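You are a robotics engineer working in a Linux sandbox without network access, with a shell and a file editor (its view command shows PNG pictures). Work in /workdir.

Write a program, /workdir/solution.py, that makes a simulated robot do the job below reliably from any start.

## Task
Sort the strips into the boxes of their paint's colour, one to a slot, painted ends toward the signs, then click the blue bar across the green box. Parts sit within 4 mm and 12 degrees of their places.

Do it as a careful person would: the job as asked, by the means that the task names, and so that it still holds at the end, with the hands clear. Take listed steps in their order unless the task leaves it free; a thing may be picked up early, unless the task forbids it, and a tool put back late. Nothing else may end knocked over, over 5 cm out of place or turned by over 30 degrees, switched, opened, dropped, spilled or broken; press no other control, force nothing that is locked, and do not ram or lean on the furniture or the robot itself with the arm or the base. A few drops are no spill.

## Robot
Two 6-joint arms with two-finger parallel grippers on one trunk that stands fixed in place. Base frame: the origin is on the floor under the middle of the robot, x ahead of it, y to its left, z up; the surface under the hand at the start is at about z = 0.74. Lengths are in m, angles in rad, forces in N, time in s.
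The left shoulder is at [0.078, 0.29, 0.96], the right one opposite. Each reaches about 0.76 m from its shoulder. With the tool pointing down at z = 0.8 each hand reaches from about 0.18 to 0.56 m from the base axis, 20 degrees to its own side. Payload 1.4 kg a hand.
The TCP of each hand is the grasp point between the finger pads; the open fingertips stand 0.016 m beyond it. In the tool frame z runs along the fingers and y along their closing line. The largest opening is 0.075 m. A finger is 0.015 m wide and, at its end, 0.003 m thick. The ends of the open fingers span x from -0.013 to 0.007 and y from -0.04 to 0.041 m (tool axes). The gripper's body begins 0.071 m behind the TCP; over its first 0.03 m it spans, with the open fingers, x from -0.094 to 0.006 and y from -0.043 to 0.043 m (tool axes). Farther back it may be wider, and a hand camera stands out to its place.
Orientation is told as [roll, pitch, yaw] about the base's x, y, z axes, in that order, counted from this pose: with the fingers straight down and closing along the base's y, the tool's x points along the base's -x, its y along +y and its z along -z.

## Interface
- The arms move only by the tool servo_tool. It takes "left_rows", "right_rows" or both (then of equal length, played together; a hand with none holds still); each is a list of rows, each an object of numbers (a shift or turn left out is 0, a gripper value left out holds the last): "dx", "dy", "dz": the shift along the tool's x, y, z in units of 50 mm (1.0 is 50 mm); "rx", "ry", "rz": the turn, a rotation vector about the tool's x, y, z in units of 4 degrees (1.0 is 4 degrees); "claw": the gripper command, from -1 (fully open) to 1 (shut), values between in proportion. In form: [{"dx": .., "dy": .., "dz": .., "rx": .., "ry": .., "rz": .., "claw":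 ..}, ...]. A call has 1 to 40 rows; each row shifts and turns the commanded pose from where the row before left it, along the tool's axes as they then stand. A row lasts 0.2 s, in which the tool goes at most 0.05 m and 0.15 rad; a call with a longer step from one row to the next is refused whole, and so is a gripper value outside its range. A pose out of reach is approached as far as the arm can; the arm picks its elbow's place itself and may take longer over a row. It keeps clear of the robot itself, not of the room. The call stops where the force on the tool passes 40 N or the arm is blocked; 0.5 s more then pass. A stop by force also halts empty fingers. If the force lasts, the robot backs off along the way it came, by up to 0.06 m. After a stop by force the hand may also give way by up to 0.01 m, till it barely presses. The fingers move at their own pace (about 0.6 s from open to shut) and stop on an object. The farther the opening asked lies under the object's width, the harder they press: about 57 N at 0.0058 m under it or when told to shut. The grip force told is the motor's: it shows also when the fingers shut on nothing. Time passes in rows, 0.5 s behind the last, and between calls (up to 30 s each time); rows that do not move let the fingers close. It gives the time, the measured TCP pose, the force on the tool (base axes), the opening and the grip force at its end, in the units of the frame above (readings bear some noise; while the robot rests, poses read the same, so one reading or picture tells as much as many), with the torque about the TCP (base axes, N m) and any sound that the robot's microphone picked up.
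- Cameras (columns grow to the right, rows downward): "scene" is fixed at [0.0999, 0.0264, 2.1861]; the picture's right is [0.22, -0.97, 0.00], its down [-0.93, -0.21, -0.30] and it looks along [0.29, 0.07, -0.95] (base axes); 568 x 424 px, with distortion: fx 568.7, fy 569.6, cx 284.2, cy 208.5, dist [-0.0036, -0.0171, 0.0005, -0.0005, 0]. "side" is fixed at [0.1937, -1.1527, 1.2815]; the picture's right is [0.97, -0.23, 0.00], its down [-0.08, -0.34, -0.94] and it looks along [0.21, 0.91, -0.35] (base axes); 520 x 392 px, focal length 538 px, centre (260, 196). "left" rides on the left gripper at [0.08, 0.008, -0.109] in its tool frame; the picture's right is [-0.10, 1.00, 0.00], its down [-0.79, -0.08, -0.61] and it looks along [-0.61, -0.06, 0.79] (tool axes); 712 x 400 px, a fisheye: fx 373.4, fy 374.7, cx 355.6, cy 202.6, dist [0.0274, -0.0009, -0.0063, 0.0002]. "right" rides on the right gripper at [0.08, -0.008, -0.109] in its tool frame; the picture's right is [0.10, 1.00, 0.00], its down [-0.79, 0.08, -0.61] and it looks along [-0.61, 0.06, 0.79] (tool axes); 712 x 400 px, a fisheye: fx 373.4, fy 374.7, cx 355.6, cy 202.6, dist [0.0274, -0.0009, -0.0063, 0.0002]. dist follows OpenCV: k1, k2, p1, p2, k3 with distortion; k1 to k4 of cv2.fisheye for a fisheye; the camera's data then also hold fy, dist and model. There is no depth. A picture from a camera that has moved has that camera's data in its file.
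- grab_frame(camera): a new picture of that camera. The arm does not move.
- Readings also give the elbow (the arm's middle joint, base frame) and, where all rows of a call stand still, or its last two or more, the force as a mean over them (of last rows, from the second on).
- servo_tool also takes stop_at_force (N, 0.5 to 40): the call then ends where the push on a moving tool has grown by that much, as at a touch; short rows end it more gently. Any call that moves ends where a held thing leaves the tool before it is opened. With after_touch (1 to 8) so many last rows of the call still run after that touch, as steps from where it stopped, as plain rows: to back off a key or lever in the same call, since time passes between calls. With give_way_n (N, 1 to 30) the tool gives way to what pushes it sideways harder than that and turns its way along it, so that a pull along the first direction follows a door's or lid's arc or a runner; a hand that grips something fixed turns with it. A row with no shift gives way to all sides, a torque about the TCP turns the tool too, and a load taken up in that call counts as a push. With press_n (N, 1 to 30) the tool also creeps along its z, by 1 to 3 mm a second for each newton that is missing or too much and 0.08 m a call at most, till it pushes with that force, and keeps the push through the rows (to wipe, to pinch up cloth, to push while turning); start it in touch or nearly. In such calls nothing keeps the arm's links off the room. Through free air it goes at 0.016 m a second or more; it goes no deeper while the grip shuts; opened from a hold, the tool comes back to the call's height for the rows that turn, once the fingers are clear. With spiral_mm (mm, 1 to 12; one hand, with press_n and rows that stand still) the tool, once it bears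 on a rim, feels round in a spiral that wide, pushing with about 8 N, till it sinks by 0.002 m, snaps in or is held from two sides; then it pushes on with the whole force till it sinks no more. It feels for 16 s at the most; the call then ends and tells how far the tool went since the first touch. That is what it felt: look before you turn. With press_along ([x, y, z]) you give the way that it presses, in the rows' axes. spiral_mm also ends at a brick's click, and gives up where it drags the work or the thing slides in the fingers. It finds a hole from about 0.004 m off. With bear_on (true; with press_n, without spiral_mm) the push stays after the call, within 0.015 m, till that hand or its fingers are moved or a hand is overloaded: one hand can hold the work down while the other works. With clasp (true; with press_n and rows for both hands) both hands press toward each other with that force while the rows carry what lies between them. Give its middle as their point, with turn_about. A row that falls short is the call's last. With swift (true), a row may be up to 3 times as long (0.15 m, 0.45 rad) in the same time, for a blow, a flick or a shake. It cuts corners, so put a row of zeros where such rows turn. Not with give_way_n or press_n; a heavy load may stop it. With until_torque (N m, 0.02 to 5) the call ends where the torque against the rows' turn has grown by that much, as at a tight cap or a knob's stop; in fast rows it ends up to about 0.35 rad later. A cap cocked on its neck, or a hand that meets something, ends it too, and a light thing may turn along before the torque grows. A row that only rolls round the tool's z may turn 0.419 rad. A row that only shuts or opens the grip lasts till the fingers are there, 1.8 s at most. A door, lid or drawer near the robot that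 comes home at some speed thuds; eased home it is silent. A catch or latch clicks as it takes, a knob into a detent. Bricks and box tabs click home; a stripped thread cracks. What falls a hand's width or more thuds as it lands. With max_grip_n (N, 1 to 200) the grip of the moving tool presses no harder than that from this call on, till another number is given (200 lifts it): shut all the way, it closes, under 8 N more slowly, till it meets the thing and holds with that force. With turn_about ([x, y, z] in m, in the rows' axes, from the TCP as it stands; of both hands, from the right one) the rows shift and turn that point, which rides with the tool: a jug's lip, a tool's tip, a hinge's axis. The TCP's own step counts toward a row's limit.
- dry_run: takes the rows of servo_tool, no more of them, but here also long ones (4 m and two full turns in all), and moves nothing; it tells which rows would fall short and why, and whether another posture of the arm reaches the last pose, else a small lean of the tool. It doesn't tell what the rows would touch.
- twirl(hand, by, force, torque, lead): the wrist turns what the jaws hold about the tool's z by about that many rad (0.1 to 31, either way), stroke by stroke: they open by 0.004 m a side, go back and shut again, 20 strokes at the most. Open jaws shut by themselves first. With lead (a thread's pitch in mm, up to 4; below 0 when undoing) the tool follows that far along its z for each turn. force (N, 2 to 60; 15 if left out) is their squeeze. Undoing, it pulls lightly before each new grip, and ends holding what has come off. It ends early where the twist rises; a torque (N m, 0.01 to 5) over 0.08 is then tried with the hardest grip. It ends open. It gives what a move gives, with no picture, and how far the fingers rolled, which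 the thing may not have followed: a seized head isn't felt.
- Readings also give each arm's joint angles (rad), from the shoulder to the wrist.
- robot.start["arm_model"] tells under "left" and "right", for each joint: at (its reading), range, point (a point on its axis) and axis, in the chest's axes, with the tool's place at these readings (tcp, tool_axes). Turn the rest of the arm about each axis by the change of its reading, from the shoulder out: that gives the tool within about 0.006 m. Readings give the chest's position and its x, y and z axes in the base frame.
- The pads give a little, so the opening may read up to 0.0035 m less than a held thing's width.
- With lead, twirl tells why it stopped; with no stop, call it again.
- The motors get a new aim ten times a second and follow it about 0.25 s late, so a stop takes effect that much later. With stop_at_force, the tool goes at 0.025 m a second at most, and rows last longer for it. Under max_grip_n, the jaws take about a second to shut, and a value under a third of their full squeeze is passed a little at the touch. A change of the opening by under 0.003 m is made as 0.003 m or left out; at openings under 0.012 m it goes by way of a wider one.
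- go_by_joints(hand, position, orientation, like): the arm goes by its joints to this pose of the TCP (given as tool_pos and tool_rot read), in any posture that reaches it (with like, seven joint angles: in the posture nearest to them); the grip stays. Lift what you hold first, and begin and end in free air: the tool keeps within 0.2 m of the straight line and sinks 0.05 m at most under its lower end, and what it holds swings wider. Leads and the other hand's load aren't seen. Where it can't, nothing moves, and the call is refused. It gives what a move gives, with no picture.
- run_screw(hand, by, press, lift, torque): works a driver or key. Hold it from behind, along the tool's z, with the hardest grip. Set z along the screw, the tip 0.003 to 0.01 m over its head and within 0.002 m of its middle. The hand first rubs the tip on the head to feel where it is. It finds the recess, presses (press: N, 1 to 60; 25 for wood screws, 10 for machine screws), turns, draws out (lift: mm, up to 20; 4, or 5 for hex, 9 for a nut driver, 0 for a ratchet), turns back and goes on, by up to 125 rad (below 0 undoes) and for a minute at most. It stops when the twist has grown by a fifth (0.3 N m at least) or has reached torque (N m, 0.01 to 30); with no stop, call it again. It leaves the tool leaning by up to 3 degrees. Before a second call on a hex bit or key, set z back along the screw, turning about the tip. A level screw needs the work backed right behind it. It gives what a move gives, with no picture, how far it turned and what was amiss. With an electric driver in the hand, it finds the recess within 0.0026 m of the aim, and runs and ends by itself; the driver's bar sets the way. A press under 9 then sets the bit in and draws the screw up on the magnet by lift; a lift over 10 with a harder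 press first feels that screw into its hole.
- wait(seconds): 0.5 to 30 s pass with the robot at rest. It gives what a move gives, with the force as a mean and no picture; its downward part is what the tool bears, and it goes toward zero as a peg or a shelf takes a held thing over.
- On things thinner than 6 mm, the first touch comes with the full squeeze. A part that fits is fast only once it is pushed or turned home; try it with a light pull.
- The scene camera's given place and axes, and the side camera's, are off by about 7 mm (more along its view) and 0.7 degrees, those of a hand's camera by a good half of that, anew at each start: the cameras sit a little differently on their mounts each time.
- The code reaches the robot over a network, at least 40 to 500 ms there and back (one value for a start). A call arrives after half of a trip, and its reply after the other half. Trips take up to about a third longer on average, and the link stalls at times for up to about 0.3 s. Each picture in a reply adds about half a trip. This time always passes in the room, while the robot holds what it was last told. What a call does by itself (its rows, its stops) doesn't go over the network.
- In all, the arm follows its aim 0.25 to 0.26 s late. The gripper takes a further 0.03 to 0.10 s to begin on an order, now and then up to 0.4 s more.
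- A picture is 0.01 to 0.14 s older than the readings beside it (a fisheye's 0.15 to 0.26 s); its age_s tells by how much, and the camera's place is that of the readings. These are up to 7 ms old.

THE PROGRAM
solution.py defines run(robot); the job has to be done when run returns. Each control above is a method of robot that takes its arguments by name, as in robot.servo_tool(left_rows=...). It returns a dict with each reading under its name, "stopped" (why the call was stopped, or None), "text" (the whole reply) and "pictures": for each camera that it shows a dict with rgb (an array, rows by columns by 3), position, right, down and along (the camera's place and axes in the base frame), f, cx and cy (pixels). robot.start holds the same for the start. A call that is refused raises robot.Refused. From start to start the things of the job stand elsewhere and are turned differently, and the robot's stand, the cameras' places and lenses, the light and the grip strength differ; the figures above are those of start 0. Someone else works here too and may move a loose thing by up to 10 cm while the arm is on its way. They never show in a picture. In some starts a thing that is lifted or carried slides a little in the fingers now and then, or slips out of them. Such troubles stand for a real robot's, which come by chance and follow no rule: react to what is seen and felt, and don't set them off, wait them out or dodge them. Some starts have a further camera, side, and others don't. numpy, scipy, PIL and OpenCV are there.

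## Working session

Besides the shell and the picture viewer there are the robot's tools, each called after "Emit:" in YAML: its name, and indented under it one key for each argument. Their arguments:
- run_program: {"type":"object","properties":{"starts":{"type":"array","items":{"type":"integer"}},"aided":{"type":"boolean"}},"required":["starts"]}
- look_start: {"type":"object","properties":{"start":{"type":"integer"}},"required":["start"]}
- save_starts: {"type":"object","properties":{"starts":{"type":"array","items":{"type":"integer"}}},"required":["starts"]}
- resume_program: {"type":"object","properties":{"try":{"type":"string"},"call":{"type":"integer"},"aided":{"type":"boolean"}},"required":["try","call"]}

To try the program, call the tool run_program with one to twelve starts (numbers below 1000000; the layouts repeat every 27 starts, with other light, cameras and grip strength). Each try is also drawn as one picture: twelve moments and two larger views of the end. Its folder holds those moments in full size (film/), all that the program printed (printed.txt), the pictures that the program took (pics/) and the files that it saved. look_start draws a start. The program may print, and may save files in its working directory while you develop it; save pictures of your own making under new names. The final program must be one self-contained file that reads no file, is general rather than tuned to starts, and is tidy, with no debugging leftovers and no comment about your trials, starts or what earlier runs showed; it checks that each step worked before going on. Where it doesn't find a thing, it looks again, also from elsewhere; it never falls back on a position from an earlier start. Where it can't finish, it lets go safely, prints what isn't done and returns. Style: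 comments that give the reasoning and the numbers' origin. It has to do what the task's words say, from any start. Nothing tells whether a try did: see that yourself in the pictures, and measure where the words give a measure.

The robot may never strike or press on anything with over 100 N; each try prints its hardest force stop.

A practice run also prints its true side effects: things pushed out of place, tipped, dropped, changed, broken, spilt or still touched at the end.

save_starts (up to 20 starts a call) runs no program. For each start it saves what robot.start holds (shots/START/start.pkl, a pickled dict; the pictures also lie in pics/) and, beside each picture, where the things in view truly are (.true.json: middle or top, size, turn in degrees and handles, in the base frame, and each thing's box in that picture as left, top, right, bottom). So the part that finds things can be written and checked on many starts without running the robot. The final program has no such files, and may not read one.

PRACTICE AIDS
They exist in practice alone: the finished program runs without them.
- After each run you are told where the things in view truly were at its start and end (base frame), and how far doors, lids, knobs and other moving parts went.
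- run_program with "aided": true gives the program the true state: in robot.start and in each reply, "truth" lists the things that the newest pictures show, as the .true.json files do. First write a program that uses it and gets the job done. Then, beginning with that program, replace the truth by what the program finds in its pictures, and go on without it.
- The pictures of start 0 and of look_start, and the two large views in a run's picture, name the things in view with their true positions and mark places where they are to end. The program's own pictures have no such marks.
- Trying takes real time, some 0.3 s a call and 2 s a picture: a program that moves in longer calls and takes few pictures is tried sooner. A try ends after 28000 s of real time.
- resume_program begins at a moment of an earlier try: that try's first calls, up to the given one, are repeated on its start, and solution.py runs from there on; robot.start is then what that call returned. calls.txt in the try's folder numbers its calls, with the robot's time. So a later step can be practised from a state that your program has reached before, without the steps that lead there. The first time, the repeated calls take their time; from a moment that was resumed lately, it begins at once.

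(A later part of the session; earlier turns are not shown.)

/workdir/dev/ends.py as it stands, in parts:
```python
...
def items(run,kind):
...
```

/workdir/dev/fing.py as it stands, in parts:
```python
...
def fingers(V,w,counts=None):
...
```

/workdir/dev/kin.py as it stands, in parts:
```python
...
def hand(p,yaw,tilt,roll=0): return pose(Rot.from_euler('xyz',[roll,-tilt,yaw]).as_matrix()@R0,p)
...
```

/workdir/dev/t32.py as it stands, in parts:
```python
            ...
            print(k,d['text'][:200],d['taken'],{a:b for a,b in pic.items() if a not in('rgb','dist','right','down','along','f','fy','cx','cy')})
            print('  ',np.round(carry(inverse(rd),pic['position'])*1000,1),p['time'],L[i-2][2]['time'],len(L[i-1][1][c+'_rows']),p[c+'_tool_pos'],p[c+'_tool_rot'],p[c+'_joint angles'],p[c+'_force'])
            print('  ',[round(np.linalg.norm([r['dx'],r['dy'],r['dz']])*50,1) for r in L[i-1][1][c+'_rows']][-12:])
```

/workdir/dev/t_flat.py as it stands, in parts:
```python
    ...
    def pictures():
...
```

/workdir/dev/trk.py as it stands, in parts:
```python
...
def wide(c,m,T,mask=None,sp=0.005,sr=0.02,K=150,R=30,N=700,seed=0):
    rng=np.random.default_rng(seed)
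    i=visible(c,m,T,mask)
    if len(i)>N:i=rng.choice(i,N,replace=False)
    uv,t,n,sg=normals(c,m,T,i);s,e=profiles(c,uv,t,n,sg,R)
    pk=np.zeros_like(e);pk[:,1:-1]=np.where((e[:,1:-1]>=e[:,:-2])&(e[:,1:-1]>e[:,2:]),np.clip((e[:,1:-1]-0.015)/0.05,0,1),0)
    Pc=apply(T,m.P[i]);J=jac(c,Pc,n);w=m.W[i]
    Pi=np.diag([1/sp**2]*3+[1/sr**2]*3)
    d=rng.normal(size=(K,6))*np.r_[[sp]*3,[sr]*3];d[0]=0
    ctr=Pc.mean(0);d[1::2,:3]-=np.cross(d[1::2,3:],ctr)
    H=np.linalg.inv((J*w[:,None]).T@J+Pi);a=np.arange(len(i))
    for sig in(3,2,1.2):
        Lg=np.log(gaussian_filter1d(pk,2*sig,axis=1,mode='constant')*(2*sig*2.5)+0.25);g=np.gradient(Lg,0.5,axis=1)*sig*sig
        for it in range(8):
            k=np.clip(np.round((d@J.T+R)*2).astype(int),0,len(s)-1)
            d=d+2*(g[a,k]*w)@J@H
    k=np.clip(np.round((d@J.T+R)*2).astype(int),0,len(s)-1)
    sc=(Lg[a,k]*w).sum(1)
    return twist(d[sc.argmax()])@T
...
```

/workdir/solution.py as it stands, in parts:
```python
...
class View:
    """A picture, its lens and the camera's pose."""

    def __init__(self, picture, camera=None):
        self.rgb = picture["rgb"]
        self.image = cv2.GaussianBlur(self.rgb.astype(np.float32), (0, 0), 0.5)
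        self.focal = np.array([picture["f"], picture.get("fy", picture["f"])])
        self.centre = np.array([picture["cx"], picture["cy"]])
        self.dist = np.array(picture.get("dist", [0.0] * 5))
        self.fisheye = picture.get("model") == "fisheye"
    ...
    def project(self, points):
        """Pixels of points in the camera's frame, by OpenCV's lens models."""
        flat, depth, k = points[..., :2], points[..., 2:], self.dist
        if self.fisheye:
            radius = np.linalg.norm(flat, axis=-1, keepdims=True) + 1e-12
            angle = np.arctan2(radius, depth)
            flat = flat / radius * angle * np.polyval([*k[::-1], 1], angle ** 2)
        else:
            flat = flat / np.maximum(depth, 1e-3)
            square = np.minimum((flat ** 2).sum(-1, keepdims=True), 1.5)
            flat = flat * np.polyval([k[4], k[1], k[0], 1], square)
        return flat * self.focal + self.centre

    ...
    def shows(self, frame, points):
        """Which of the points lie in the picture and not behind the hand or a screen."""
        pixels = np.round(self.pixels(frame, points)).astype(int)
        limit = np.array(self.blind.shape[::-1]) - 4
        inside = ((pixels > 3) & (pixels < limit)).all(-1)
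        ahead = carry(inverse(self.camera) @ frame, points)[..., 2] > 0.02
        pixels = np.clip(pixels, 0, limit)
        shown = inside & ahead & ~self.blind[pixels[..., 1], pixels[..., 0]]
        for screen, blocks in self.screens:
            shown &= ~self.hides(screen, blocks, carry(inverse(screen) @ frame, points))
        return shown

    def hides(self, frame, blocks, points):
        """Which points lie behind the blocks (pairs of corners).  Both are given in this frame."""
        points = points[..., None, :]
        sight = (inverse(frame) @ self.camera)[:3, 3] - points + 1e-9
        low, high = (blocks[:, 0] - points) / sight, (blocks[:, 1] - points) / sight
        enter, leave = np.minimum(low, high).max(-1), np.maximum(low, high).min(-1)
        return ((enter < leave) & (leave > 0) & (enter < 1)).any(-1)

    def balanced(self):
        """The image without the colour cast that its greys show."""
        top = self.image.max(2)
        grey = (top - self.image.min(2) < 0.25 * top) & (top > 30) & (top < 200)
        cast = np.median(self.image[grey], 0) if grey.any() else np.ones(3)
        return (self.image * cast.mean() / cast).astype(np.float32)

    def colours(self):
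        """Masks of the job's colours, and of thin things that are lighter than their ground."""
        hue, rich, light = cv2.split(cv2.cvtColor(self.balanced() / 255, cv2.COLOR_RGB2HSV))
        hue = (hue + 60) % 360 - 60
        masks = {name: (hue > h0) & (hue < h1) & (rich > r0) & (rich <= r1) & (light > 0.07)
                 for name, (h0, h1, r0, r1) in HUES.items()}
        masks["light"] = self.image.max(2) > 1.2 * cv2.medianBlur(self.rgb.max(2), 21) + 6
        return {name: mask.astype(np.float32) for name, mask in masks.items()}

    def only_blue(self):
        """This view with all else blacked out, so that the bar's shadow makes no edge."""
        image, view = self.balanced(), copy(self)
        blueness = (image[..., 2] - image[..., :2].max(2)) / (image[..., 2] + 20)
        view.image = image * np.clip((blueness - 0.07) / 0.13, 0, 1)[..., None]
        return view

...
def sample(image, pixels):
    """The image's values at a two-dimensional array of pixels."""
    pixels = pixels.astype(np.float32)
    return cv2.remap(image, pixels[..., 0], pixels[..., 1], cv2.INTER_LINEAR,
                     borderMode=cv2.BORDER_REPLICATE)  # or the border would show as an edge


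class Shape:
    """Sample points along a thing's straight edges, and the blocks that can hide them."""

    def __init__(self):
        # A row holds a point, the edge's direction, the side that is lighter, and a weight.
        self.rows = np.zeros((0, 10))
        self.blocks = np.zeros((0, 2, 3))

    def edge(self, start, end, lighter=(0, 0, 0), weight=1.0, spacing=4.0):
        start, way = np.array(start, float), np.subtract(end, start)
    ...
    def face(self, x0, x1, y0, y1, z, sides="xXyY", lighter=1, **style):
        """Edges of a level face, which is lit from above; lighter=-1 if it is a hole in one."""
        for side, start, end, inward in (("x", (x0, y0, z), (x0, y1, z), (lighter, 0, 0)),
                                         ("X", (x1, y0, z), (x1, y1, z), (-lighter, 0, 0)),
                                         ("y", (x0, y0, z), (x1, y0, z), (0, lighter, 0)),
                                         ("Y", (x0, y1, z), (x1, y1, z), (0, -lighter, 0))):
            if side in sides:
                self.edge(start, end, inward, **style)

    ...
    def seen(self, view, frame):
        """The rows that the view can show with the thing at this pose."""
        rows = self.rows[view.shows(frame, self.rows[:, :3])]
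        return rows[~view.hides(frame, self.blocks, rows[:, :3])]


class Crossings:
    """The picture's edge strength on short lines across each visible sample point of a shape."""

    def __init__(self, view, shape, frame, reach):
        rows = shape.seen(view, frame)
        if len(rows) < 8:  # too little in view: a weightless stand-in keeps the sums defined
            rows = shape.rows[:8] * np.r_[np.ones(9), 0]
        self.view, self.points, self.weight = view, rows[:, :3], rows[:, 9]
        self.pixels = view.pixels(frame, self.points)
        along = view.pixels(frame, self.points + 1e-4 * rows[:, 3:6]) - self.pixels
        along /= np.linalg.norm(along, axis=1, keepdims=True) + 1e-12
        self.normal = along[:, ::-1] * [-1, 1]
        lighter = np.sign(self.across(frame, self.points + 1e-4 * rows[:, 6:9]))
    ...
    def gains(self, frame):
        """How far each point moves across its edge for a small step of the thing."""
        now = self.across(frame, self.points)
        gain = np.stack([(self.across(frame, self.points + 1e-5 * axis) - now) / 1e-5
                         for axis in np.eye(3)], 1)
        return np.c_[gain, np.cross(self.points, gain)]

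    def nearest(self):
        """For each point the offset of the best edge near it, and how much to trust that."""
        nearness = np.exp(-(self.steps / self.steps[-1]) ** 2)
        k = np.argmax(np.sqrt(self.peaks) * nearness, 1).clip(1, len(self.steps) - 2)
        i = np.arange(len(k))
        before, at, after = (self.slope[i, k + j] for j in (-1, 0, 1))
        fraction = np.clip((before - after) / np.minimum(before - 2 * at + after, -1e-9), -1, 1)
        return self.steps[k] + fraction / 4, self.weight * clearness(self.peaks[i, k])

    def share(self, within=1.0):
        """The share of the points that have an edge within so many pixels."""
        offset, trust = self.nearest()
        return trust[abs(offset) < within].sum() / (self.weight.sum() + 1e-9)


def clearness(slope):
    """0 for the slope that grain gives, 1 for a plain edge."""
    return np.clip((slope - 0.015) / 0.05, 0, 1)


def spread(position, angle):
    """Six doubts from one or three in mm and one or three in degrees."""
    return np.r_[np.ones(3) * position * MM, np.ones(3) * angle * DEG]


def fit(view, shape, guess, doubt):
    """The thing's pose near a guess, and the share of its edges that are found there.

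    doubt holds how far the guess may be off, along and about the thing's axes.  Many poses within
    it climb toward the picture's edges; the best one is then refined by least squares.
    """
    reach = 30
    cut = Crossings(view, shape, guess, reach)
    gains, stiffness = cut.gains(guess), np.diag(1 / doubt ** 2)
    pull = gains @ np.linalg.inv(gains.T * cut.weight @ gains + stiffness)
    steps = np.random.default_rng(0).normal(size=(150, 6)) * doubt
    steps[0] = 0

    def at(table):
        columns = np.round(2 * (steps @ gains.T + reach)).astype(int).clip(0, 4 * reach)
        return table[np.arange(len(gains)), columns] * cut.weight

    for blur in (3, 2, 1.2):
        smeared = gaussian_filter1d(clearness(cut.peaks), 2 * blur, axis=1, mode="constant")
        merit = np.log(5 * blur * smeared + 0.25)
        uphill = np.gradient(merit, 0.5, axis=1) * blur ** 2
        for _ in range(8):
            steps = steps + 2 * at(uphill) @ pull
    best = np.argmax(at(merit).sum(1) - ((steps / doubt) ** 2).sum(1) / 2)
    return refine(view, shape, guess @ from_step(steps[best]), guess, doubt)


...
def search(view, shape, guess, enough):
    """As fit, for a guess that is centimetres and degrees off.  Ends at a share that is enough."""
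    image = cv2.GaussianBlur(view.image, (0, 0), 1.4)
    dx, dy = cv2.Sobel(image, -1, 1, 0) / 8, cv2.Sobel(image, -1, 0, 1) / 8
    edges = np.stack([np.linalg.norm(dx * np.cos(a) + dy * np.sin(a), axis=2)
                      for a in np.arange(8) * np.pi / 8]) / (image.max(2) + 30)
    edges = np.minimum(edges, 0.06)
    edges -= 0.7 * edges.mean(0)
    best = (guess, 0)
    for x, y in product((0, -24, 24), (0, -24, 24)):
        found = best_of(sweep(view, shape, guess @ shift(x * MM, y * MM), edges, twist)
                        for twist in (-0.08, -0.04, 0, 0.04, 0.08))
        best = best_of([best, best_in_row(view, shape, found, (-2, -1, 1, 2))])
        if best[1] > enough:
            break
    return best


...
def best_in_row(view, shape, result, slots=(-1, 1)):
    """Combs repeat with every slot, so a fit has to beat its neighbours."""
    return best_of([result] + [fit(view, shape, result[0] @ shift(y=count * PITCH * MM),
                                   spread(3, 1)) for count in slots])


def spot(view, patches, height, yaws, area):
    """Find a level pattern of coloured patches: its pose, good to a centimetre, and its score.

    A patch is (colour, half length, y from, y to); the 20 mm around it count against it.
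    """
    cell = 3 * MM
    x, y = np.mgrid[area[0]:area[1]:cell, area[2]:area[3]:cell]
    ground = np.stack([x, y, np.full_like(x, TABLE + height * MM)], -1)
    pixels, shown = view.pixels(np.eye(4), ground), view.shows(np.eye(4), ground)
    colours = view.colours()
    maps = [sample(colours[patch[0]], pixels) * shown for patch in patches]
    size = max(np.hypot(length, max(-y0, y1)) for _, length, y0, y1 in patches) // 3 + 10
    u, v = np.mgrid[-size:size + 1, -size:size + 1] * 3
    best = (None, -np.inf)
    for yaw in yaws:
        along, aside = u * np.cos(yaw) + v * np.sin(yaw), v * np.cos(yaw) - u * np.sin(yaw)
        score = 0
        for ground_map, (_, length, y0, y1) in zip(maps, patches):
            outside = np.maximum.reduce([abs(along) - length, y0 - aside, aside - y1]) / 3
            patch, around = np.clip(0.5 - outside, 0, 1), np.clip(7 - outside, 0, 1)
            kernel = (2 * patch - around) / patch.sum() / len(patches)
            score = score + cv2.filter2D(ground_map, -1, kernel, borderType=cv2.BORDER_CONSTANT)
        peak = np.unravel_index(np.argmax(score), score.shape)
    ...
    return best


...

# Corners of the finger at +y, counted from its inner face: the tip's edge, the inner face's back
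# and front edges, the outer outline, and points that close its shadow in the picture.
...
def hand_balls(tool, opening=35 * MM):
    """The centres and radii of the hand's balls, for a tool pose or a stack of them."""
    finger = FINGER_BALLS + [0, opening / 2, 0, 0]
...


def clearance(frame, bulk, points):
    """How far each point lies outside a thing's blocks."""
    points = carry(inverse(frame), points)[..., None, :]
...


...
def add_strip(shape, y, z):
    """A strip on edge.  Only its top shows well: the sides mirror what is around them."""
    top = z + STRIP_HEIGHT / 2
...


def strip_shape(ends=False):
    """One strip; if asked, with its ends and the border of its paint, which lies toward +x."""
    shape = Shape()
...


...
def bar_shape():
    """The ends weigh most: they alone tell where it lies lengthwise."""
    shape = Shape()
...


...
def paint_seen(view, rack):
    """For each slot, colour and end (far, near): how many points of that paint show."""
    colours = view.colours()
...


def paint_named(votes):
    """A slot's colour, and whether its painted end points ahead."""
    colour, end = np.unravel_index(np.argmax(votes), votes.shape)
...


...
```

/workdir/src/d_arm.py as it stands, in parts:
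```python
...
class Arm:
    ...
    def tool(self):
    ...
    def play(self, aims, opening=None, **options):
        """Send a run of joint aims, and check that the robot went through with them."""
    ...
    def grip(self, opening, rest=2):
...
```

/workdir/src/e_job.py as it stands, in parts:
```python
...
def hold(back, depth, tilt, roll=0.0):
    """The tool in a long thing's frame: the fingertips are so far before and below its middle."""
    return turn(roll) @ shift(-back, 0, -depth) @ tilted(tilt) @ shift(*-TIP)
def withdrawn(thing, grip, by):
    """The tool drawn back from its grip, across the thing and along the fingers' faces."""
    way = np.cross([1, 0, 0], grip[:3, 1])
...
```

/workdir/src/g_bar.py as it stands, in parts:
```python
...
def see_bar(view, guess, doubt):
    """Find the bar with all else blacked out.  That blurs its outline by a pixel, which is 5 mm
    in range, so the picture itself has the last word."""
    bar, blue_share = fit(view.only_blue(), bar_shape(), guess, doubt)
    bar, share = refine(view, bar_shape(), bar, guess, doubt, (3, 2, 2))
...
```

```bash
cd /workdir && cp -r src old/src_027 && cat > src/a_geo.py <<'E'
"""Sort the strips into the boxes of their colour, then click the blue bar across the green box.

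1. Find the boxes and both racks, and read each strip's colour and which way it faces.
2. Move the strips one by one.  One that faces the wrong way, or whose slot the other arm reaches
   better, is stood on the table and taken anew.
3. Bring the bar within reach, lay it into the green box's notches and press it until it snaps.

The arms' readings are off by millimetres and degrees, and a slot leaves 2 mm of play.  So every
fine move is steered by the hand's own camera: the edges of a known shape (fingers, rack, boxes,
strip, bar) are fitted to the picture, which gives that thing's pose relative to the fingers.  The
share of its edges that are found there tells whether the fit is right.

Poses are 4 x 4 matrices in metres.  Shapes are given in millimetres, as measured in hand-camera
pictures.  In a thing's frame z is up, and x runs along the bar or the strips (toward the signs).
"""
from contextlib import suppress
from copy import copy
from itertools import product

import cv2
import numpy as np
from scipy.ndimage import gaussian_filter1d
from scipy.optimize import least_squares
from scipy.spatial.transform import Rotation

MM = 0.001
DEG = np.pi / 180
TABLE = 0.74  # from the robot's description


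class Trouble(Exception):
    """A step did not work out."""


# ---------------------------------------------------------------------------------- geometry

def pose(rotation=np.eye(3), position=(0, 0, 0)):
    result = np.eye(4)
    result[:3, :3], result[:3, 3] = rotation, position
    return result


def shift(x=0.0, y=0.0, z=0.0):
    return pose(position=(x, y, z))


def turn(roll=0.0, pitch=0.0, yaw=0.0):
    return pose(Rotation.from_euler("xyz", [roll, pitch, yaw]).as_matrix())


NO_TURN, HALF_TURN = turn(), turn(yaw=np.pi)
BASE = pose()


def raised(frame, height):
    return shift(z=height) @ frame


def inverse(frame):
    return pose(frame[:3, :3].T, -frame[:3, :3].T @ frame[:3, 3])


def carry(frame, points):
    """Points given in a frame, told in the frame that it is given in."""
    return np.asarray(points) @ frame[:3, :3].T + frame[:3, 3]


def from_step(step):
    """A pose from six numbers: a shift and a rotation vector."""
    return pose(Rotation.from_rotvec(step[3:]).as_matrix(), step[:3])


def to_step(frame):
    return np.r_[frame[:3, 3], Rotation.from_matrix(frame[:3, :3]).as_rotvec()]


def levelled(frame, height):
    """A level pose at this height, with the frame's place and heading on the floor plan."""
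    return shift(*frame[:2, 3], height) @ turn(yaw=np.arctan2(frame[1, 0], frame[0, 0]))


def between(start, end, length, angle):
    """Poses on the straight way from start (left out) to end, in steps of at most this size."""
    step = to_step(inverse(start) @ end)
    count = int(max(np.linalg.norm(step[:3]) / length, np.linalg.norm(step[3:]) / angle)) + 1
    return [start @ from_step(step * (i + 1) / count) for i in range(count)]


# ---------------------------------------------------------------------------------- kinematics

DOWN = pose(np.diag([-1.0, 1.0, -1.0]))  # the tool with its fingers straight down
# Link lengths and joint ranges are those of robot.start["arm_model"].  The joints are counted here
# as: swing, shoulder, elbow (0 is straight), wrist pitch, wrist side and wrist roll.
SHOULDER = np.array([0.06, 0.30, 0.96])  # on the left arm's upright axis
SHOULDER_OUT, UPPER_ARM, FOREARM, WRIST = 0.020, 0.264, 0.2523, 0.0737
WRIST_TO_TCP = np.array([0.0434, 0.0, 0.1665])
# The ranges are cut by 0.04 rad, and the elbow stays bent by 0.2 rad, which costs 3 mm of reach.
LOWEST = np.array([-2.5, -1.49, 0.20, -1.25, -1.49, -2.02])
HIGHEST = np.array([2.5, 2.02, 2.77, 1.73, 1.49, 2.02])


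def joints_for(tool, side, least_bend=0.0):
    """The joint angles for a tool pose, or a stack of poses, and the reach to spare.

    side is 1 for the left arm and -1 for the right one.
    """
    rows = np.moveaxis(tool[..., :3, :], -2, 0)
    wrist = [row @ [*-WRIST_TO_TCP, 1] - at for row, at in zip(rows, SHOULDER * [1, side, 1])]
    swing = np.arctan2(wrist[1], wrist[0])
    # The parts of the tool's three axes that point outward, across and up.
    x, y, upward = (np.moveaxis(row, -1, 0) for row in rows)
    outward, across = x * np.cos(swing) + y * np.sin(swing), y * np.cos(swing) - x * np.sin(swing)
    pitch = np.arctan2(-outward[2], -upward[2])
    # Upper arm and forearm make a triangle in the upright plane.
    out = np.hypot(wrist[0], wrist[1]) + WRIST * np.sin(pitch) - SHOULDER_OUT
    up = wrist[2] + WRIST * np.cos(pitch)
    span = np.hypot(out, up)
    elbow = np.arccos(np.clip((span ** 2 - UPPER_ARM ** 2 - FOREARM ** 2)
                              / (2 * UPPER_ARM * FOREARM), -1, np.cos(least_bend)))
    shoulder = np.arctan2(out, up) - np.arctan2(FOREARM * np.sin(elbow),
                                                UPPER_ARM + FOREARM * np.cos(elbow))
    behind = upward[2] * outward - outward[2] * upward
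    angles = [swing, shoulder, elbow, np.pi + pitch - shoulder - elbow,
              np.arcsin(np.clip(across[2], -1, 1)), np.arctan2(behind[1], behind[0])]
    return np.stack(angles, -1), UPPER_ARM + FOREARM - span


def tool_for(angles, side):
    """The tool's pose at these joint angles."""
    swing, shoulder, elbow, wrist, lean, roll = angles
    pitch = shoulder + elbow + wrist - np.pi
    links = np.array([UPPER_ARM, FOREARM, -WRIST])
    slopes = [shoulder, shoulder + elbow, pitch]
    return (shift(*SHOULDER * [1, side, 1]) @ turn(yaw=swing)
            @ shift(SHOULDER_OUT + links @ np.sin(slopes), 0, links @ np.cos(slopes))
            @ turn(lean, pitch) @ turn(yaw=roll) @ DOWN @ shift(*WRIST_TO_TCP))


def tilted(tilt):
    """The tool with its fingers leaning ahead by this angle."""
    return turn(pitch=-tilt) @ DOWN
E
cat > src/b_vision.py <<'E'


# ---------------------------------------------------------------------------------- pictures

# Hue (degrees) and saturation of each material, with room for the cameras' differences.
HUES = {"yellow": (38, 68, 0.55, 1), "green": (95, 165, 0.30, 1), "red": (-20, 9, 0.55, 1),
        "brown": (2, 32, 0.22, 0.65), "blue": (214, 240, 0.2, 1)}


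class View:
    """A picture, its lens and the camera's pose."""

    def __init__(self, picture, camera=None):
        self.rgb = picture["rgb"]
        self.image = cv2.GaussianBlur(self.rgb.astype(np.float32), (0, 0), 0.5)  # against grain
        self.focal = np.array([picture["f"], picture.get("fy", picture["f"])])
        self.centre = np.array([picture["cx"], picture["cy"]])
        self.dist = np.array(picture.get("dist", [0.0] * 5))
        self.fisheye = picture.get("model") == "fisheye"
        if camera is None:
            axes = np.array([picture["right"], picture["down"], picture["along"]]).T
            camera = pose(Rotation.from_matrix(axes).as_matrix(), picture["position"])
        self.camera = camera
        self.blind = np.zeros(self.rgb.shape[:2], bool)  # where the hand itself is in the way
        self.screens = []  # the poses and blocks of other things that may be in the way

    def project(self, points):
        """Pixels of points in the camera's frame, by OpenCV's lens models."""
        flat, depth, k = points[..., :2], points[..., 2:], self.dist
        if self.fisheye:
            radius = np.linalg.norm(flat, axis=-1, keepdims=True) + 1e-12
            angle = np.arctan2(radius, depth)
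            flat = flat / radius * angle * np.polyval([*k[::-1], 1], angle ** 2)
        else:
            flat = flat / np.maximum(depth, 1e-3)
            # Capped, or the polynomial would fold points far outside back into the picture.
            square = np.minimum((flat ** 2).sum(-1, keepdims=True), 1.5)
            flat = flat * np.polyval([k[4], k[1], k[0], 1], square)
        return flat * self.focal + self.centre

    def pixels(self, frame, points):
        return self.project(carry(inverse(self.camera) @ frame, points))

    def shows(self, frame, points):
        """Which of the points lie in the picture and not behind the hand or a screen."""
        pixels = np.round(self.pixels(frame, points)).astype(int)
        limit = np.array(self.blind.shape[::-1]) - 4
        inside = ((pixels > 3) & (pixels < limit)).all(-1)
        ahead = carry(inverse(self.camera) @ frame, points)[..., 2] > 0.02
        pixels = np.clip(pixels, 0, limit)
        shown = inside & ahead & ~self.blind[pixels[..., 1], pixels[..., 0]]
        for screen, blocks in self.screens:
            shown &= ~self.hides(screen, blocks, carry(inverse(screen) @ frame, points))
        return shown

    def hides(self, frame, blocks, points):
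        """Which points lie behind the blocks (pairs of corners).  Both are given in this frame."""
        points = points[..., None, :]
        sight = (inverse(frame) @ self.camera)[:3, 3] - points + 1e-9
        low, high = (blocks[:, 0] - points) / sight, (blocks[:, 1] - points) / sight
        enter, leave = np.minimum(low, high).max(-1), np.maximum(low, high).min(-1)
        return ((enter < leave) & (leave > 0) & (enter < 1)).any(-1)

    def balanced(self):
        """The image without the colour cast that its greys show."""
        top = self.image.max(2)
        grey = (top - self.image.min(2) < 0.25 * top) & (top > 30) & (top < 200)
        cast = np.median(self.image[grey], 0) if grey.any() else np.ones(3)
        return (self.image * cast.mean() / cast).astype(np.float32)

    def colours(self):
        """Masks of the job's colours, and of thin things that are lighter than their ground."""
        hue, rich, light = cv2.split(cv2.cvtColor(self.balanced() / 255, cv2.COLOR_RGB2HSV))
        hue = (hue + 60) % 360 - 60
        masks = {name: (hue > h0) & (hue < h1) & (rich > r0) & (rich <= r1) & (light > 0.07)
                 for name, (h0, h1, r0, r1) in HUES.items()}
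        masks["light"] = self.image.max(2) > 1.2 * cv2.medianBlur(self.rgb.max(2), 21) + 6
        return {name: mask.astype(np.float32) for name, mask in masks.items()}

    def only_blue(self):
        """This view with all else blacked out, so that the bar's shadow makes no edge."""
        image, view = self.balanced(), copy(self)
        blueness = (image[..., 2] - image[..., :2].max(2)) / (image[..., 2] + 20)
        view.image = image * np.clip((blueness - 0.07) / 0.13, 0, 1)[..., None]
        return view

    def without_blue(self):
        """This view, blind to what the bar covers."""
        view = copy(self)
        view.blind = self.blind | (cv2.dilate(self.only_blue().image.max(2), np.ones((5, 5))) > 10)
        return view


def sample(image, pixels):
    """The image's values at a two-dimensional array of pixels."""
    pixels = pixels.astype(np.float32)
    return cv2.remap(image, pixels[..., 0], pixels[..., 1], cv2.INTER_LINEAR,
                     borderMode=cv2.BORDER_REPLICATE)  # or the border would show as an edge


def spot(view, patches, height, yaws, area):
    """Find a level pattern of coloured patches: its pose, good to a centimetre, and its score.

    The picture is laid onto the floor plan of the area (x from, x to, y from, y to) in 3 mm cells.
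    A patch is (colour, half length, y from, y to); the 20 mm around it count against it.
    """
    cell = 3
    x, y = np.mgrid[area[0]:area[1]:cell * MM, area[2]:area[3]:cell * MM]
    ground = np.stack([x, y, np.full_like(x, TABLE + height * MM)], -1)
    pixels, shown = view.pixels(BASE, ground), view.shows(BASE, ground)
    colours = view.colours()
    maps = [sample(colours[patch[0]], pixels) * shown for patch in patches]
    size = max(np.hypot(length, max(-y0, y1)) for _, length, y0, y1 in patches) // cell + 10
    u, v = np.mgrid[-size:size + 1, -size:size + 1] * cell
    best = (None, -np.inf)
    for yaw in yaws:
        along, aside = u * np.cos(yaw) + v * np.sin(yaw), v * np.cos(yaw) - u * np.sin(yaw)
        score = 0
        for ground_map, (_, length, y0, y1) in zip(maps, patches):
            outside = np.maximum.reduce([abs(along) - length, y0 - aside, aside - y1]) / cell
            patch, around = np.clip(0.5 - outside, 0, 1), np.clip(7 - outside, 0, 1)
            kernel = (2 * patch - around) / patch.sum() / len(patches)
            score = score + cv2.filter2D(ground_map, -1, kernel, borderType=cv2.BORDER_CONSTANT)
        peak = np.unravel_index(np.argmax(score), score.shape)
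        if score[peak] > best[1]:
            best = (shift(x[peak], y[peak], TABLE) @ turn(yaw=yaw), score[peak])
    return best


# ---------------------------------------------------------------------------------- edge fitting

class Shape:
    """Sample points along a thing's straight edges, and the blocks that can hide them."""

    def __init__(self):
        # A row holds a point, the edge's direction, the side that is lighter, and a weight.
        self.rows = np.zeros((0, 10))
        self.blocks = np.zeros((0, 2, 3))

    def edge(self, start, end, lighter=(0, 0, 0), weight=1.0, spacing=4.0):
        """Its points keep 0.8 mm off the corners, where two edges blur into each other."""
        start, way = np.array(start, float), np.subtract(end, start)
        length = np.linalg.norm(way)
        count = max(1, round(length / spacing))
        parts = 0.5 + ((np.arange(count) + 0.5) / count - 0.5) * max(0.5, 1 - 1.6 / length)
        rest = np.tile([*way / length, *lighter, weight], (count, 1))
        self.rows = np.r_[self.rows, np.c_[(start + parts[:, None] * way) * MM, rest]]

    def face(self, x0, x1, y0, y1, z, sides="xXyY", lighter=1, **style):
        """Edges of a level face, which is lit from above; lighter=-1 if it is a hole in one.

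        sides names those that count: x for the one at x0, X for the one at x1, and so on.
        """
        for side, start, end, inward in (("x", (x0, y0, z), (x0, y1, z), (lighter, 0, 0)),
                                         ("X", (x1, y0, z), (x1, y1, z), (-lighter, 0, 0)),
                                         ("y", (x0, y0, z), (x1, y0, z), (0, lighter, 0)),
                                         ("Y", (x0, y1, z), (x1, y1, z), (0, -lighter, 0))):
            if side in sides:
                self.edge(start, end, inward, **style)

    def block(self, x0, x1, y0, y1, z0, z1):
        """It is shrunk a little, so that it doesn't hide its own edges."""
        corners = np.array([[x0, y0, z0], [x1, y1, z1]]) + [[0.3], [-0.3]]
        self.blocks = np.r_[self.blocks, corners[None] * MM]

    def seen(self, view, frame):
        """The rows that the view can show with the thing at this pose."""
        rows = self.rows[view.shows(frame, self.rows[:, :3])]
        return rows[~view.hides(frame, self.blocks, rows[:, :3])]


class Crossings:
    """The picture's edge strength on short lines across each visible sample point of a shape.

    The lines go reach pixels to either side, in steps of half a pixel.
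    """

    def __init__(self, view, shape, frame, reach):
        rows = shape.seen(view, frame)
        if len(rows) < 8:  # too little in view: a weightless stand-in keeps the sums defined
            rows = shape.rows[:8] * np.r_[np.ones(9), 0]
        self.view, self.points, self.weight = view, rows[:, :3], rows[:, 9]
        self.pixels = view.pixels(frame, self.points)
        along = view.pixels(frame, self.points + 1e-4 * rows[:, 3:6]) - self.pixels
        along /= np.linalg.norm(along, axis=1, keepdims=True) + 1e-12
        self.normal = along[:, ::-1] * [-1, 1]
        lighter = np.sign(self.across(frame, self.points + 1e-4 * rows[:, 6:9]))
        steps = np.arange(-reach - 1, reach + 1.01, 0.5)
        line = self.pixels[:, None] + steps[:, None] * self.normal[:, None]
        colour = sum(sample(view.image, line + k * along[:, None]) for k in (-1.2, 0, 1.2)) / 3
        light, white = colour.max(2), colour.min(2)
        slope = np.linalg.norm(colour[:, 4:] - colour[:, :-4], axis=2) / 2
        # Bare metal counts as lighter than paint if it is clearly whiter.
        wrong_way = (((light[:, 4:] - light[:, :-4]) * lighter[:, None] < 0)
                     & ((white[:, 4:] - white[:, :-4]) * lighter[:, None] < 12))
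        self.steps = steps[2:-2]
        # Taken relative to the brightness there, so that edges in shade count as much.
        self.slope = np.where(wrong_way, 0.25, 1) * slope / (light.mean(1, keepdims=True) + 30)
        middle = self.slope[:, 1:-1]
        is_peak = (middle >= self.slope[:, :-2]) & (middle > self.slope[:, 2:])
        self.peaks = np.pad(middle * is_peak, ((0, 0), (1, 1)))

    def across(self, frame, points):
        """How far along their lines these points show, in pixels."""
        return ((self.view.pixels(frame, points) - self.pixels) * self.normal).sum(1)

    def gains(self, frame):
        """How far each point moves across its edge for a small step of the thing."""
        now = self.across(frame, self.points)
        gain = np.stack([(self.across(frame, self.points + 1e-5 * axis) - now) / 1e-5
                         for axis in np.eye(3)], 1)
        return np.c_[gain, np.cross(self.points, gain)]

    def nearest(self):
        """For each point the offset of the best edge near it, and how much to trust that."""
        nearness = np.exp(-(self.steps / self.steps[-1]) ** 2)
        k = np.argmax(np.sqrt(self.peaks) * nearness, 1).clip(1, len(self.steps) - 2)
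        i = np.arange(len(k))
        # The top of the parabola through three steps.
        before, at, after = (self.slope[i, k + j] for j in (-1, 0, 1))
        fraction = np.clip((before - after) / np.minimum(before - 2 * at + after, -1e-9), -1, 1)
        return self.steps[k] + fraction / 4, self.weight * clearness(self.peaks[i, k])

    def share(self, within=1.0):
        """The share of the points that have an edge within so many pixels."""
        offset, trust = self.nearest()
        return trust[abs(offset) < within].sum() / (self.weight.sum() + 1e-9)


def clearness(slope):
    """0 for the slope that grain gives, 1 for a plain edge."""
    return np.clip((slope - 0.015) / 0.05, 0, 1)


FIXED = 0.01  # the doubt, in mm or degrees, for what a fit is not to change


def spread(position, angle):
    """Six doubts from one or three in mm and one or three in degrees."""
    return np.r_[np.ones(3) * position * MM, np.ones(3) * angle * DEG]


def fit(view, shape, guess, doubt):
    """The thing's pose near a guess, and the share of its edges that are found there.

    doubt holds how far the guess may be off, along and about the thing's axes.  Many poses within
    it climb toward the picture's edges, ever less blurred; the best one is then refined.
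    """
    reach = 30
    cut = Crossings(view, shape, guess, reach)
    gains, stiffness = cut.gains(guess), np.diag(1 / doubt ** 2)
    pull = gains @ np.linalg.inv(gains.T * cut.weight @ gains + stiffness)
    steps = np.random.default_rng(0).normal(size=(150, 6)) * doubt
    steps[0] = 0

    def at(table):
        columns = np.round(2 * (steps @ gains.T + reach)).astype(int).clip(0, 4 * reach)
        return table[np.arange(len(gains)), columns] * cut.weight

    for blur in (3, 2, 1.2):
        smeared = gaussian_filter1d(clearness(cut.peaks), 2 * blur, axis=1, mode="constant")
        merit = np.log(5 * blur * smeared + 0.25)  # 0.25 bounds the cost of an edge not found
        uphill = np.gradient(merit, 0.5, axis=1) * blur ** 2
        for _ in range(8):
            steps = steps + 2 * at(uphill) @ pull
    best = np.argmax(at(merit).sum(1) - ((steps / doubt) ** 2).sum(1) / 2)
    return refine(view, shape, guess @ from_step(steps[best]), guess, doubt)


def refine(view, shape, frame, guess, doubt, reaches=(5, 3, 2, 2)):
    """As fit, from a pose that is a few pixels off: least squares that discount stray edges."""
    stiffness = np.diag(0.3 / doubt ** 2)  # an edge is good to about half a pixel
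    for reach in reaches:
        cut = Crossings(view, shape, frame, reach)
        offset, trust = cut.nearest()
        for _ in range(3):
            miss, gains = cut.across(frame, cut.points) - offset, cut.gains(frame)
            weighted = gains.T * trust / (1 + (4 * miss / reach) ** 2)
            strain = stiffness @ to_step(inverse(guess) @ frame)
            frame = frame @ from_step(-np.linalg.solve(weighted @ gains + stiffness,
                                                       weighted @ miss + strain))
    return frame, Crossings(view, shape, frame, 2).share()


def best_of(results):
    return max(results, key=lambda result: result[1])


def best_in_row(view, shape, result, slots=(-1, 1)):
    """Combs repeat with every slot, so a fit has to beat its neighbours."""
    return best_of([result] + [fit(view, shape, result[0] @ shift(y=count * PITCH * MM),
                                   spread(3, 1)) for count in slots])


def search(view, shape, guess, enough):
    """As fit, for a guess that is centimetres and degrees off.  Ends at a share that is enough."""
    image = cv2.GaussianBlur(view.image, (0, 0), 1.4)
    dx, dy = cv2.Sobel(image, -1, 1, 0) / 8, cv2.Sobel(image, -1, 0, 1) / 8
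    edges = np.stack([np.linalg.norm(dx * np.cos(a) + dy * np.sin(a), axis=2)
                      for a in np.arange(8) * np.pi / 8]) / (image.max(2) + 30)
    edges = np.minimum(edges, 0.06)  # all plain edges count alike
    edges -= 0.7 * edges.mean(0)  # clutter has edges in every direction
    best = (guess, 0)
    for x, y in product((0, -24, 24), (0, -24, 24)):
        found = best_of(sweep(view, shape, guess @ shift(x * MM, y * MM), edges, twist)
                        for twist in (-0.08, -0.04, 0, 0.04, 0.08))
        best = best_of([best, best_in_row(view, shape, found, (-2, -1, 1, 2))])
        if best[1] > enough:
            break
    return best


def sweep(view, shape, guess, edges, twist):
    """Turn the shape about the camera, and fit it where it meets the most edges.

    60 pixels each way are 9 degrees, half as much again as a hand's reading may be off.  edges
    holds the picture's edge strength for eight directions.
    """
    cut = Crossings(view, shape, guess, 1)
    points, normal = carry(inverse(view.camera) @ guess, cut.points[::3]), cut.normal[::3]
    way = np.round(np.arctan2(normal[:, 1], normal[:, 0]) * 8 / np.pi).astype(int) % 8
    swings = np.mgrid[-60:61:3, -60:61:3].reshape(2, -1).T / view.focal[0]
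    turns = Rotation.from_rotvec(np.c_[swings, np.full(len(swings), twist)]).as_matrix()
    pixels = view.project(points @ turns.transpose(0, 2, 1)).round().astype(int)
    pixels = pixels.clip(0, np.array(view.blind.shape[::-1]) - 1)
    best = np.argmax(edges[way, pixels[..., 1], pixels[..., 0]] @ cut.weight[::3])
    turned = view.camera @ pose(turns[best]) @ inverse(view.camera) @ guess
    return fit(view, shape, turned, spread(7, 1.5))
E
cat > src/c_shapes.py <<'E'


# ---------------------------------------------------------------------------------- the hand

# Corners of the finger at +y, counted from its inner face: the tip's edge, the inner face's back
# and front edges, the outer outline, and points that close its shadow in the picture.
FINGER = np.array([[5.6, 0, 16.5], [6.0, 2.1, 16.6], [-6.1, -0.4, 12.7], [-42.6, 1.6, -29.6],
                   [7.0, -0.3, 9.0], [7.8, 3.4, -57.9], [7.2, 3.0, 13.2], [7.4, 7.5, -12.7],
                   [7.6, 25.0, -55.0], [7.8, 24.8, -64.1], [7, 25, -90], [7, 0, -90],
                   [-50, 0, -60], [-2, 0, 17]])
TIP = FINGER[0] * MM  # the lowest corner of a finger that leans ahead
# Balls (x, y, z, radius) that enclose that finger, and the gripper's rail, the wrist and the
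# camera.  Measured in side-camera pictures.
FINGER_BALLS = np.array([(4, 0, 13, 3), (3, 0.5, 2, 5), (2, 1.5, -10, 6), (1, 3.5, -20, 7),
                         (0, 7, -31, 8), (0, 12, -42, 8), (0, 16, -55, 9), (-20, 3.5, -20, 7),
                         (-18, 9, -36, 8), (-35, 9, -35, 8), (-22, 16, -55, 9), (-45, 16, -55, 9),
                         (-65, 17, -62, 10), (-85, 17, -62, 10)]) * MM
PALM_BALLS = np.array([(x, y, -78, 9) for x in (0, -22, -44, -65, -86) for y in (-35, 35)]
                      + [(-43, 0, -120, 30), (45, 0, -118, 12), (88, 0, -120, 22)]) * MM


def hand_balls(tool, opening=35 * MM):
    """The centres and radii of the hand's balls, for a tool pose or a stack of them."""
    finger = FINGER_BALLS + [0, opening / 2, 0, 0]
    balls = np.r_[finger, finger * [1, -1, 1, 1], PALM_BALLS]
    centres = balls[:, :3] @ np.swapaxes(tool[..., :3, :3], -1, -2) + tool[..., None, :3, 3]
    return centres, balls[:, 3]


def finger_corners(opening):
    return [(FINGER + [0, opening / MM / 2, 0]) * [1, side, 1] for side in (1, -1)]


def finger_shape(opening):
    """The tips weigh most: it is they that have to be placed."""
    shape = Shape()
    for corner in finger_corners(opening):
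        for start, end, weight, spacing in ((0, 1, 3, 0.5), (2, 3, 1, 2), (4, 5, 0.3, 2),
                                            (6, 7, 1, 1), (7, 8, 1, 1), (8, 9, 0.5, 1)):
            shape.edge(corner[start], corner[end], weight=weight, spacing=spacing)
    return shape


def finger_shadow(view, tool, opening):
    """The pixels that the fingers and the gripper's rail cover, with 3 to spare."""
    mask = np.zeros(view.blind.shape, np.uint8)
    for corners in finger_corners(opening):
        pixels = view.pixels(tool, corners * MM).round().astype(np.int32)
        for part in ([0, 1, 2, 3, 4, 5, 6, 7, 13], [3, 5, 7, 8, 9, 10, 11, 12]):
            cv2.fillConvexPoly(mask, cv2.convexHull(pixels[part]), 1)
    mask[int(view.pixels(tool, [7 * MM, 0, -60 * MM])[1]):] = 1
    return cv2.dilate(mask, np.ones((7, 7))) > 0


def hold(back, depth, tilt, roll=0.0):
    """The tool in a long thing's frame: the fingertips are so far before and below its middle."""
    return turn(roll) @ shift(-back, 0, -depth) @ tilted(tilt) @ shift(*-TIP)


def withdrawn(thing, grip, by):
    """The tool drawn back from its grip, across the thing and along the fingers' faces."""
    way = np.cross([1, 0, 0], grip[:3, 1])
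    return thing @ shift(*by * way * np.sign(way[2])) @ grip


# ---------------------------------------------------------------------------------- the things

HALF_STRIP, STRIP_MIDDLE, STRIP_SIDE = 86, 6, 1.1  # half its length, height and thickness
BORDER = 41  # the paint begins this far from a strip's middle
PITCH, COMB = 22, 56  # from slot to slot, and from the middle to each of the two combs
COMBS = np.array([[-COMB, 0, 0], [COMB, 0, 0]]) * MM
RACK_SLOTS = (3.5 - np.arange(8)) * PITCH
RACK_SEAT = 26  # height of a strip's middle in a rack
BOXES = {"yellow": (163, 4), "green": (0, 8), "red": (-163, 4)}  # y of the middle, slots
BOX_SLOTS = {colour: y + ((count - 1) / 2 - np.arange(count)) * PITCH
             for colour, (y, count) in BOXES.items()}
BOX_FOOT = 5.5  # the boxes' frame lies this far above the table, in their mounting plate
BOX_SEAT, RIM, NOTCH, SIGN = 21, 35, 27.3, 60  # heights in that frame
HALF_BAR, BAR_SIDE, BEAM = 102.2, 11, 8  # half the length, width and height of the bar's beam
BAR_MIDDLE, BAR_SEAT = 16, 36.3  # height of the beam's middle on its legs, and in the notches
BAR_ENDS = np.array([[-HALF_BAR, 0, 0], [HALF_BAR, 0, 0]]) * MM

# How the things look from above, for spot.
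BOX_PATCHES = [(colour, 90, y - count * PITCH / 2 - 10, y + count * PITCH / 2 + 10)
               for colour, (y, count) in BOXES.items()]
RACK_PATCHES = [("brown", 80, -90, 90)]
STRIP_PATCHES = [("light", HALF_STRIP, -3, 3)]
BAR_PATCHES = [("blue", 102, -14, 14)]  # its top and one side

# What the hand has to keep clear of, as blocks between two corners.  The signs count as thick, or
# they would slip through between the balls that stand for the hand.
BOX_BULK = np.array([[(-104, -221, -99), (104, 221, 2)], [(-91, -218, -99), (91, 218, RIM)]]
                    + [[(70, y - 43, -99), (93, y + 43, SIGN)] for y, _ in BOXES.values()]) * MM
RACK_BULK = np.array([[(-95, -93, -99), (60, 93, 9)], [(-87, -92, -99), (87, 92, 32)]]) * MM
BODY_BULK = np.array([[(-200, -500, 0), (175, 500, 860)]]) * MM  # as dry_run tells it


def clearance(frame, bulk, points):
    """How far each point lies outside a thing's blocks."""
    points = carry(inverse(frame), points)[..., None, :]
    outside = np.maximum(bulk[:, 0] - points, points - bulk[:, 1])
    return (np.linalg.norm(outside.clip(0), axis=-1) + outside.max(-1).clip(None, 0)).min(-1)


def add_combs(shape, slots, y0, y1, foot, top, mouth):
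    """Two combs, 8 mm thick.  mouth is half a slot's width at the top."""
    for x in (-COMB, COMB):
        shape.block(x - 4, x + 4, y0, y1, 0, top - 4)
        shape.edge((x - 4, y0, foot), (x - 4, y1, foot), (-1, 0, 0), weight=0.4)
        for start, end in zip(np.r_[slots + mouth, y0], np.r_[y1, slots - mouth]):
            shape.face(x - 4, x + 4, start, end, top, "xX")
            shape.face(x - 4, x + 4, start, end, top, "yY", spacing=3)


def add_strip(shape, y, z):
    """A strip on edge.  Only its top shows well: the sides mirror what is around them."""
    outline = (-HALF_STRIP, HALF_STRIP, y - STRIP_SIDE, y + STRIP_SIDE)
    shape.face(*outline, z + STRIP_MIDDLE, "yY")
    shape.block(*outline, z - STRIP_MIDDLE, z + STRIP_MIDDLE)


def strip_shape(ends=False):
    """One strip; if asked, with its ends and the border of its paint, which lies toward +x."""
    shape = Shape()
    add_strip(shape, 0, 0)
    if ends:
        side, top = STRIP_SIDE, STRIP_MIDDLE
        shape.face(-HALF_STRIP, HALF_STRIP, -side, side, top, "xX", weight=3, spacing=0.5)
        shape.edge((BORDER, -side, top), (BORDER, side, top), weight=3, spacing=0.5)
    return shape


def rack_shape(filled):
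    """A rack with strips in these slots."""
    shape = Shape()
    shape.face(-94.7, 60, -92.2, 92.2, 8.6, "xyY", lighter=0)
    add_combs(shape, RACK_SLOTS, -91, 91, 8.6, 29.3, 3.45)
    for y in filled:
        add_strip(shape, y, RACK_SEAT)
    return shape


def boxes_shape(filled=()):
    """The three boxes on their plate, with strips in these slots.  Faint edges weigh less."""
    shape = Shape()
    inner, outer, plate, floor, half_sign = 88, 90.4, 2, 4.4, 42.25
    for colour, (y, count) in BOXES.items():
        near, far = count * PITCH / 2 + 7, count * PITCH / 2 + 10.2
        shape.face(-outer, outer, y - far, y + far, RIM, "xX")
        shape.face(-inner, inner, y - near, y + near, RIM, "xX", lighter=-1)
        walls = [(-inner, inner, RIM)]
        if colour == "green":
            walls = [(-inner, -12, RIM), (-10.5, 10.5, NOTCH), (12, inner, RIM)]
        for x0, x1, top in walls:
            for y0, y1 in ((y - far, y - near), (y + near, y + far)):
                shape.face(x0, x1, y0, y1, top, "yY")
                shape.block(x0, x1, y0, y1, 0, top)
        for x0, x1, top in ((-outer, -inner, RIM), (inner, outer, RIM), (-outer, outer, floor)):
            shape.block(x0, x1, y - far, y + far, 0, top)
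        shape.face(-outer, outer, y - far, y + far, plate, lighter=0, weight=0.5)
        shape.face(-inner, inner, y - near, y + near, floor, weight=0.3)
        add_combs(shape, BOX_SLOTS[colour], y - near, y + near, floor, 24, 3.15)
        sign = [(outer, y + side * half_sign, z)
                for side, z in ((1, RIM), (1, SIGN), (-1, SIGN), (-1, RIM))]
        for start, end in zip(sign, sign[1:]):
            shape.edge(start, end, weight=0.3)
        shape.block(outer, outer + 2, y - half_sign, y + half_sign, RIM, SIGN)
    shape.face(-104, 104, -220.8, 220.8, plate, weight=0.5)
    for y in filled:
        add_strip(shape, y, BOX_SEAT)
    return shape


def bar_shape():
    """The ends weigh most: they alone tell where it lies lengthwise."""
    shape = Shape()
    for z, sides, weight, spacing in ((BEAM, "xX", 1, 1.5), (BEAM, "yY", 0.3, 4),
                                      (-BEAM, "yY", 0.15, 4), (-BAR_MIDDLE, "xX", 0.5, 2)):
        shape.face(-HALF_BAR, HALF_BAR, -BAR_SIDE, BAR_SIDE, z, sides, 0, weight=weight,
                   spacing=spacing)
    shape.block(-HALF_BAR, HALF_BAR, -BAR_SIDE, BAR_SIDE, -BEAM, BEAM)
    for x in (-HALF_BAR, HALF_BAR):  # its legs
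        shape.block(*sorted((x, x * 0.97)), -BAR_SIDE, BAR_SIDE, -BAR_MIDDLE, BEAM)
        for y in (-BAR_SIDE, BAR_SIDE):
            shape.edge((x, y, -BAR_MIDDLE), (x, y, BEAM), weight=0.5, spacing=3)
    return shape


def see_bar(view, guess, doubt):
    """Find the bar with all else blacked out.  That blurs its outline by a pixel, which is 5 mm
    in range, so the picture itself has the last word.  Gives None where under 0.55 of its edges
    are found; a right fit finds 0.7 or more."""
    bar, blue_share = fit(view.only_blue(), bar_shape(), guess, doubt)
    bar, share = refine(view, bar_shape(), bar, guess, doubt, (3, 2, 2))
    return bar if min(blue_share, share) > 0.55 else None


def paint_seen(view, rack):
    """For each slot, colour and end (far, near): how many points of that paint show."""
    colours = view.colours()
    points = np.array([[(end * x, y, RACK_SEAT + STRIP_MIDDLE)
                        for x in range(BORDER + 7, HALF_STRIP - 4, 3)]
                       for y in RACK_SLOTS for end in (1, -1)]) * MM
    pixels, shown = view.pixels(rack, points), view.shows(rack, points)
    return np.stack([(sample(colours[colour], pixels) * shown).sum(1).reshape(-1, 2)
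                     for colour in BOXES], 1)


def paint_named(votes):
    """A slot's colour, and whether its painted end points ahead."""
    colour, end = np.unravel_index(np.argmax(votes), votes.shape)
    return list(BOXES)[colour], end == 0


def lengthwise(view, strip, within=60):
    """Slide a lone strip's pose along its line to where its top shows bare metal and paint.

    Returns that pose and the turn (none or half) that points its x toward the paint.  The top is
    the lightest point across the line.  Its saturation is 0.1 where bare and 0.35 where painted.
    """
    x, y = np.mgrid[-HALF_STRIP - within:HALF_STRIP + within, -8:8.1:0.5]
    points = np.dstack([x, y, np.full_like(x, STRIP_MIDDLE)]) * MM
    colour = sample(view.balanced(), view.pixels(strip, points))
    light = colour.max(2)
    top = colour[np.arange(len(x)), np.argmax(light * (abs(y) <= 1.5), 1)]
    paint = np.ptp(top, axis=1) > 0.2 * top.max(1) + 8
    bare = (top.max(1) > 1.4 * np.median(light, 1) + 10) & ~paint
    shown = view.shows(strip, points.mean(1))
    painted = np.arange(-HALF_STRIP, HALF_STRIP) >= BORDER
    scores = np.array([np.correlate((2 * bare - 1) * shown, ~part)
                       + np.correlate((2 * paint - 1) * shown, part)
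                       for part in (painted, painted[::-1])])
    slides = np.arange(-within, within + 1)
    way, k = np.unravel_index(np.argmax(scores - abs(slides) / 50), scores.shape)
    # Points that agree less those that don't: a strip gives over 0.8 of all that show.
    if scores[way, k] <= 0.65 * shown[k:k + len(painted)].sum():
        raise Trouble("a strip does not stand where it was")
    return strip @ shift(slides[k] * MM), (NO_TURN, HALF_TURN)[way]


def near_end(view, strip, within=4.5):
    """How far along the strip its bare end shows from where it should; 0 if it doesn't show.

    The end face mirrors its surroundings.  If they are dark or coloured, the whiteness rises at
    its upper edge; else it rises at the lower one, which counts less, for a rim may hide it.
    Grain and reflections give rises of up to 0.15 a millimetre.
    """
    offsets, rise = np.arange(-within, within, 0.1), 0
    for z, weight in ((STRIP_MIDDLE, 1), (-STRIP_MIDDLE, 0.6)):
        points = np.stack(np.broadcast_arrays(offsets - HALF_STRIP, [[-0.4], [0], [0.4]], z), -1)
        white = sample(view.image, view.pixels(strip, points * MM)).mean(0).min(1)
        rise += 10 * weight * gaussian_filter1d(np.log(white + 30), 3, order=1).clip(0)
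    return offsets[np.argmax(rise)] * MM if rise.max() > 0.18 else 0.0
E
grep -h ' touched\| end ' runs/02[4-7]_*/notes.txt | awk '$3=="touched"{t[$4]++} END{for(k in t)print k,t[k]}' | sort -n | tr '\n' ';'; echo; grep -h -B1 ' end ' runs/02[4-7]_*/notes.txt | grep -A1 touched | grep ' end ' | awk '{print $5}' | sort -n | head -12 | tr '\n' ' '; echo; grep -h ' bar ' runs/02[4-7]_*/notes.txt | grep -v TROUBLE | awk '{m=$4<$5?$4:$5; print m}' | sort -n | head -40 | tr '\n' ' '
```

```text
0.66 3;0.68 1;0.69 1;0.72 1;0.73 1;0.76 1;0.77 1;0.78 1;0.8 1;0.81 1;0.84 6;0.89 4;0.9 21;0.92 1;0.93 4;0.94 1;0.95 5;0.98 26;0.99 52;1.0 255;
0.1 0.19 0.39 0.4 0.43 0.45 0.46 0.48 0.48 0.5 0.52 0.52 
0.0 0.12 0.13 0.22 0.26 0.47 0.57 0.58 0.59 0.59 0.61 0.63 0.63 0.63 0.64 0.64 0.65 0.66 0.67 0.68 0.68 0.68 0.68 0.69 0.69 0.69 0.7 0.7 0.7 0.7 0.71 0.71 0.72 0.72 0.72 0.73 0.73 0.73 0.73 0.74 
```

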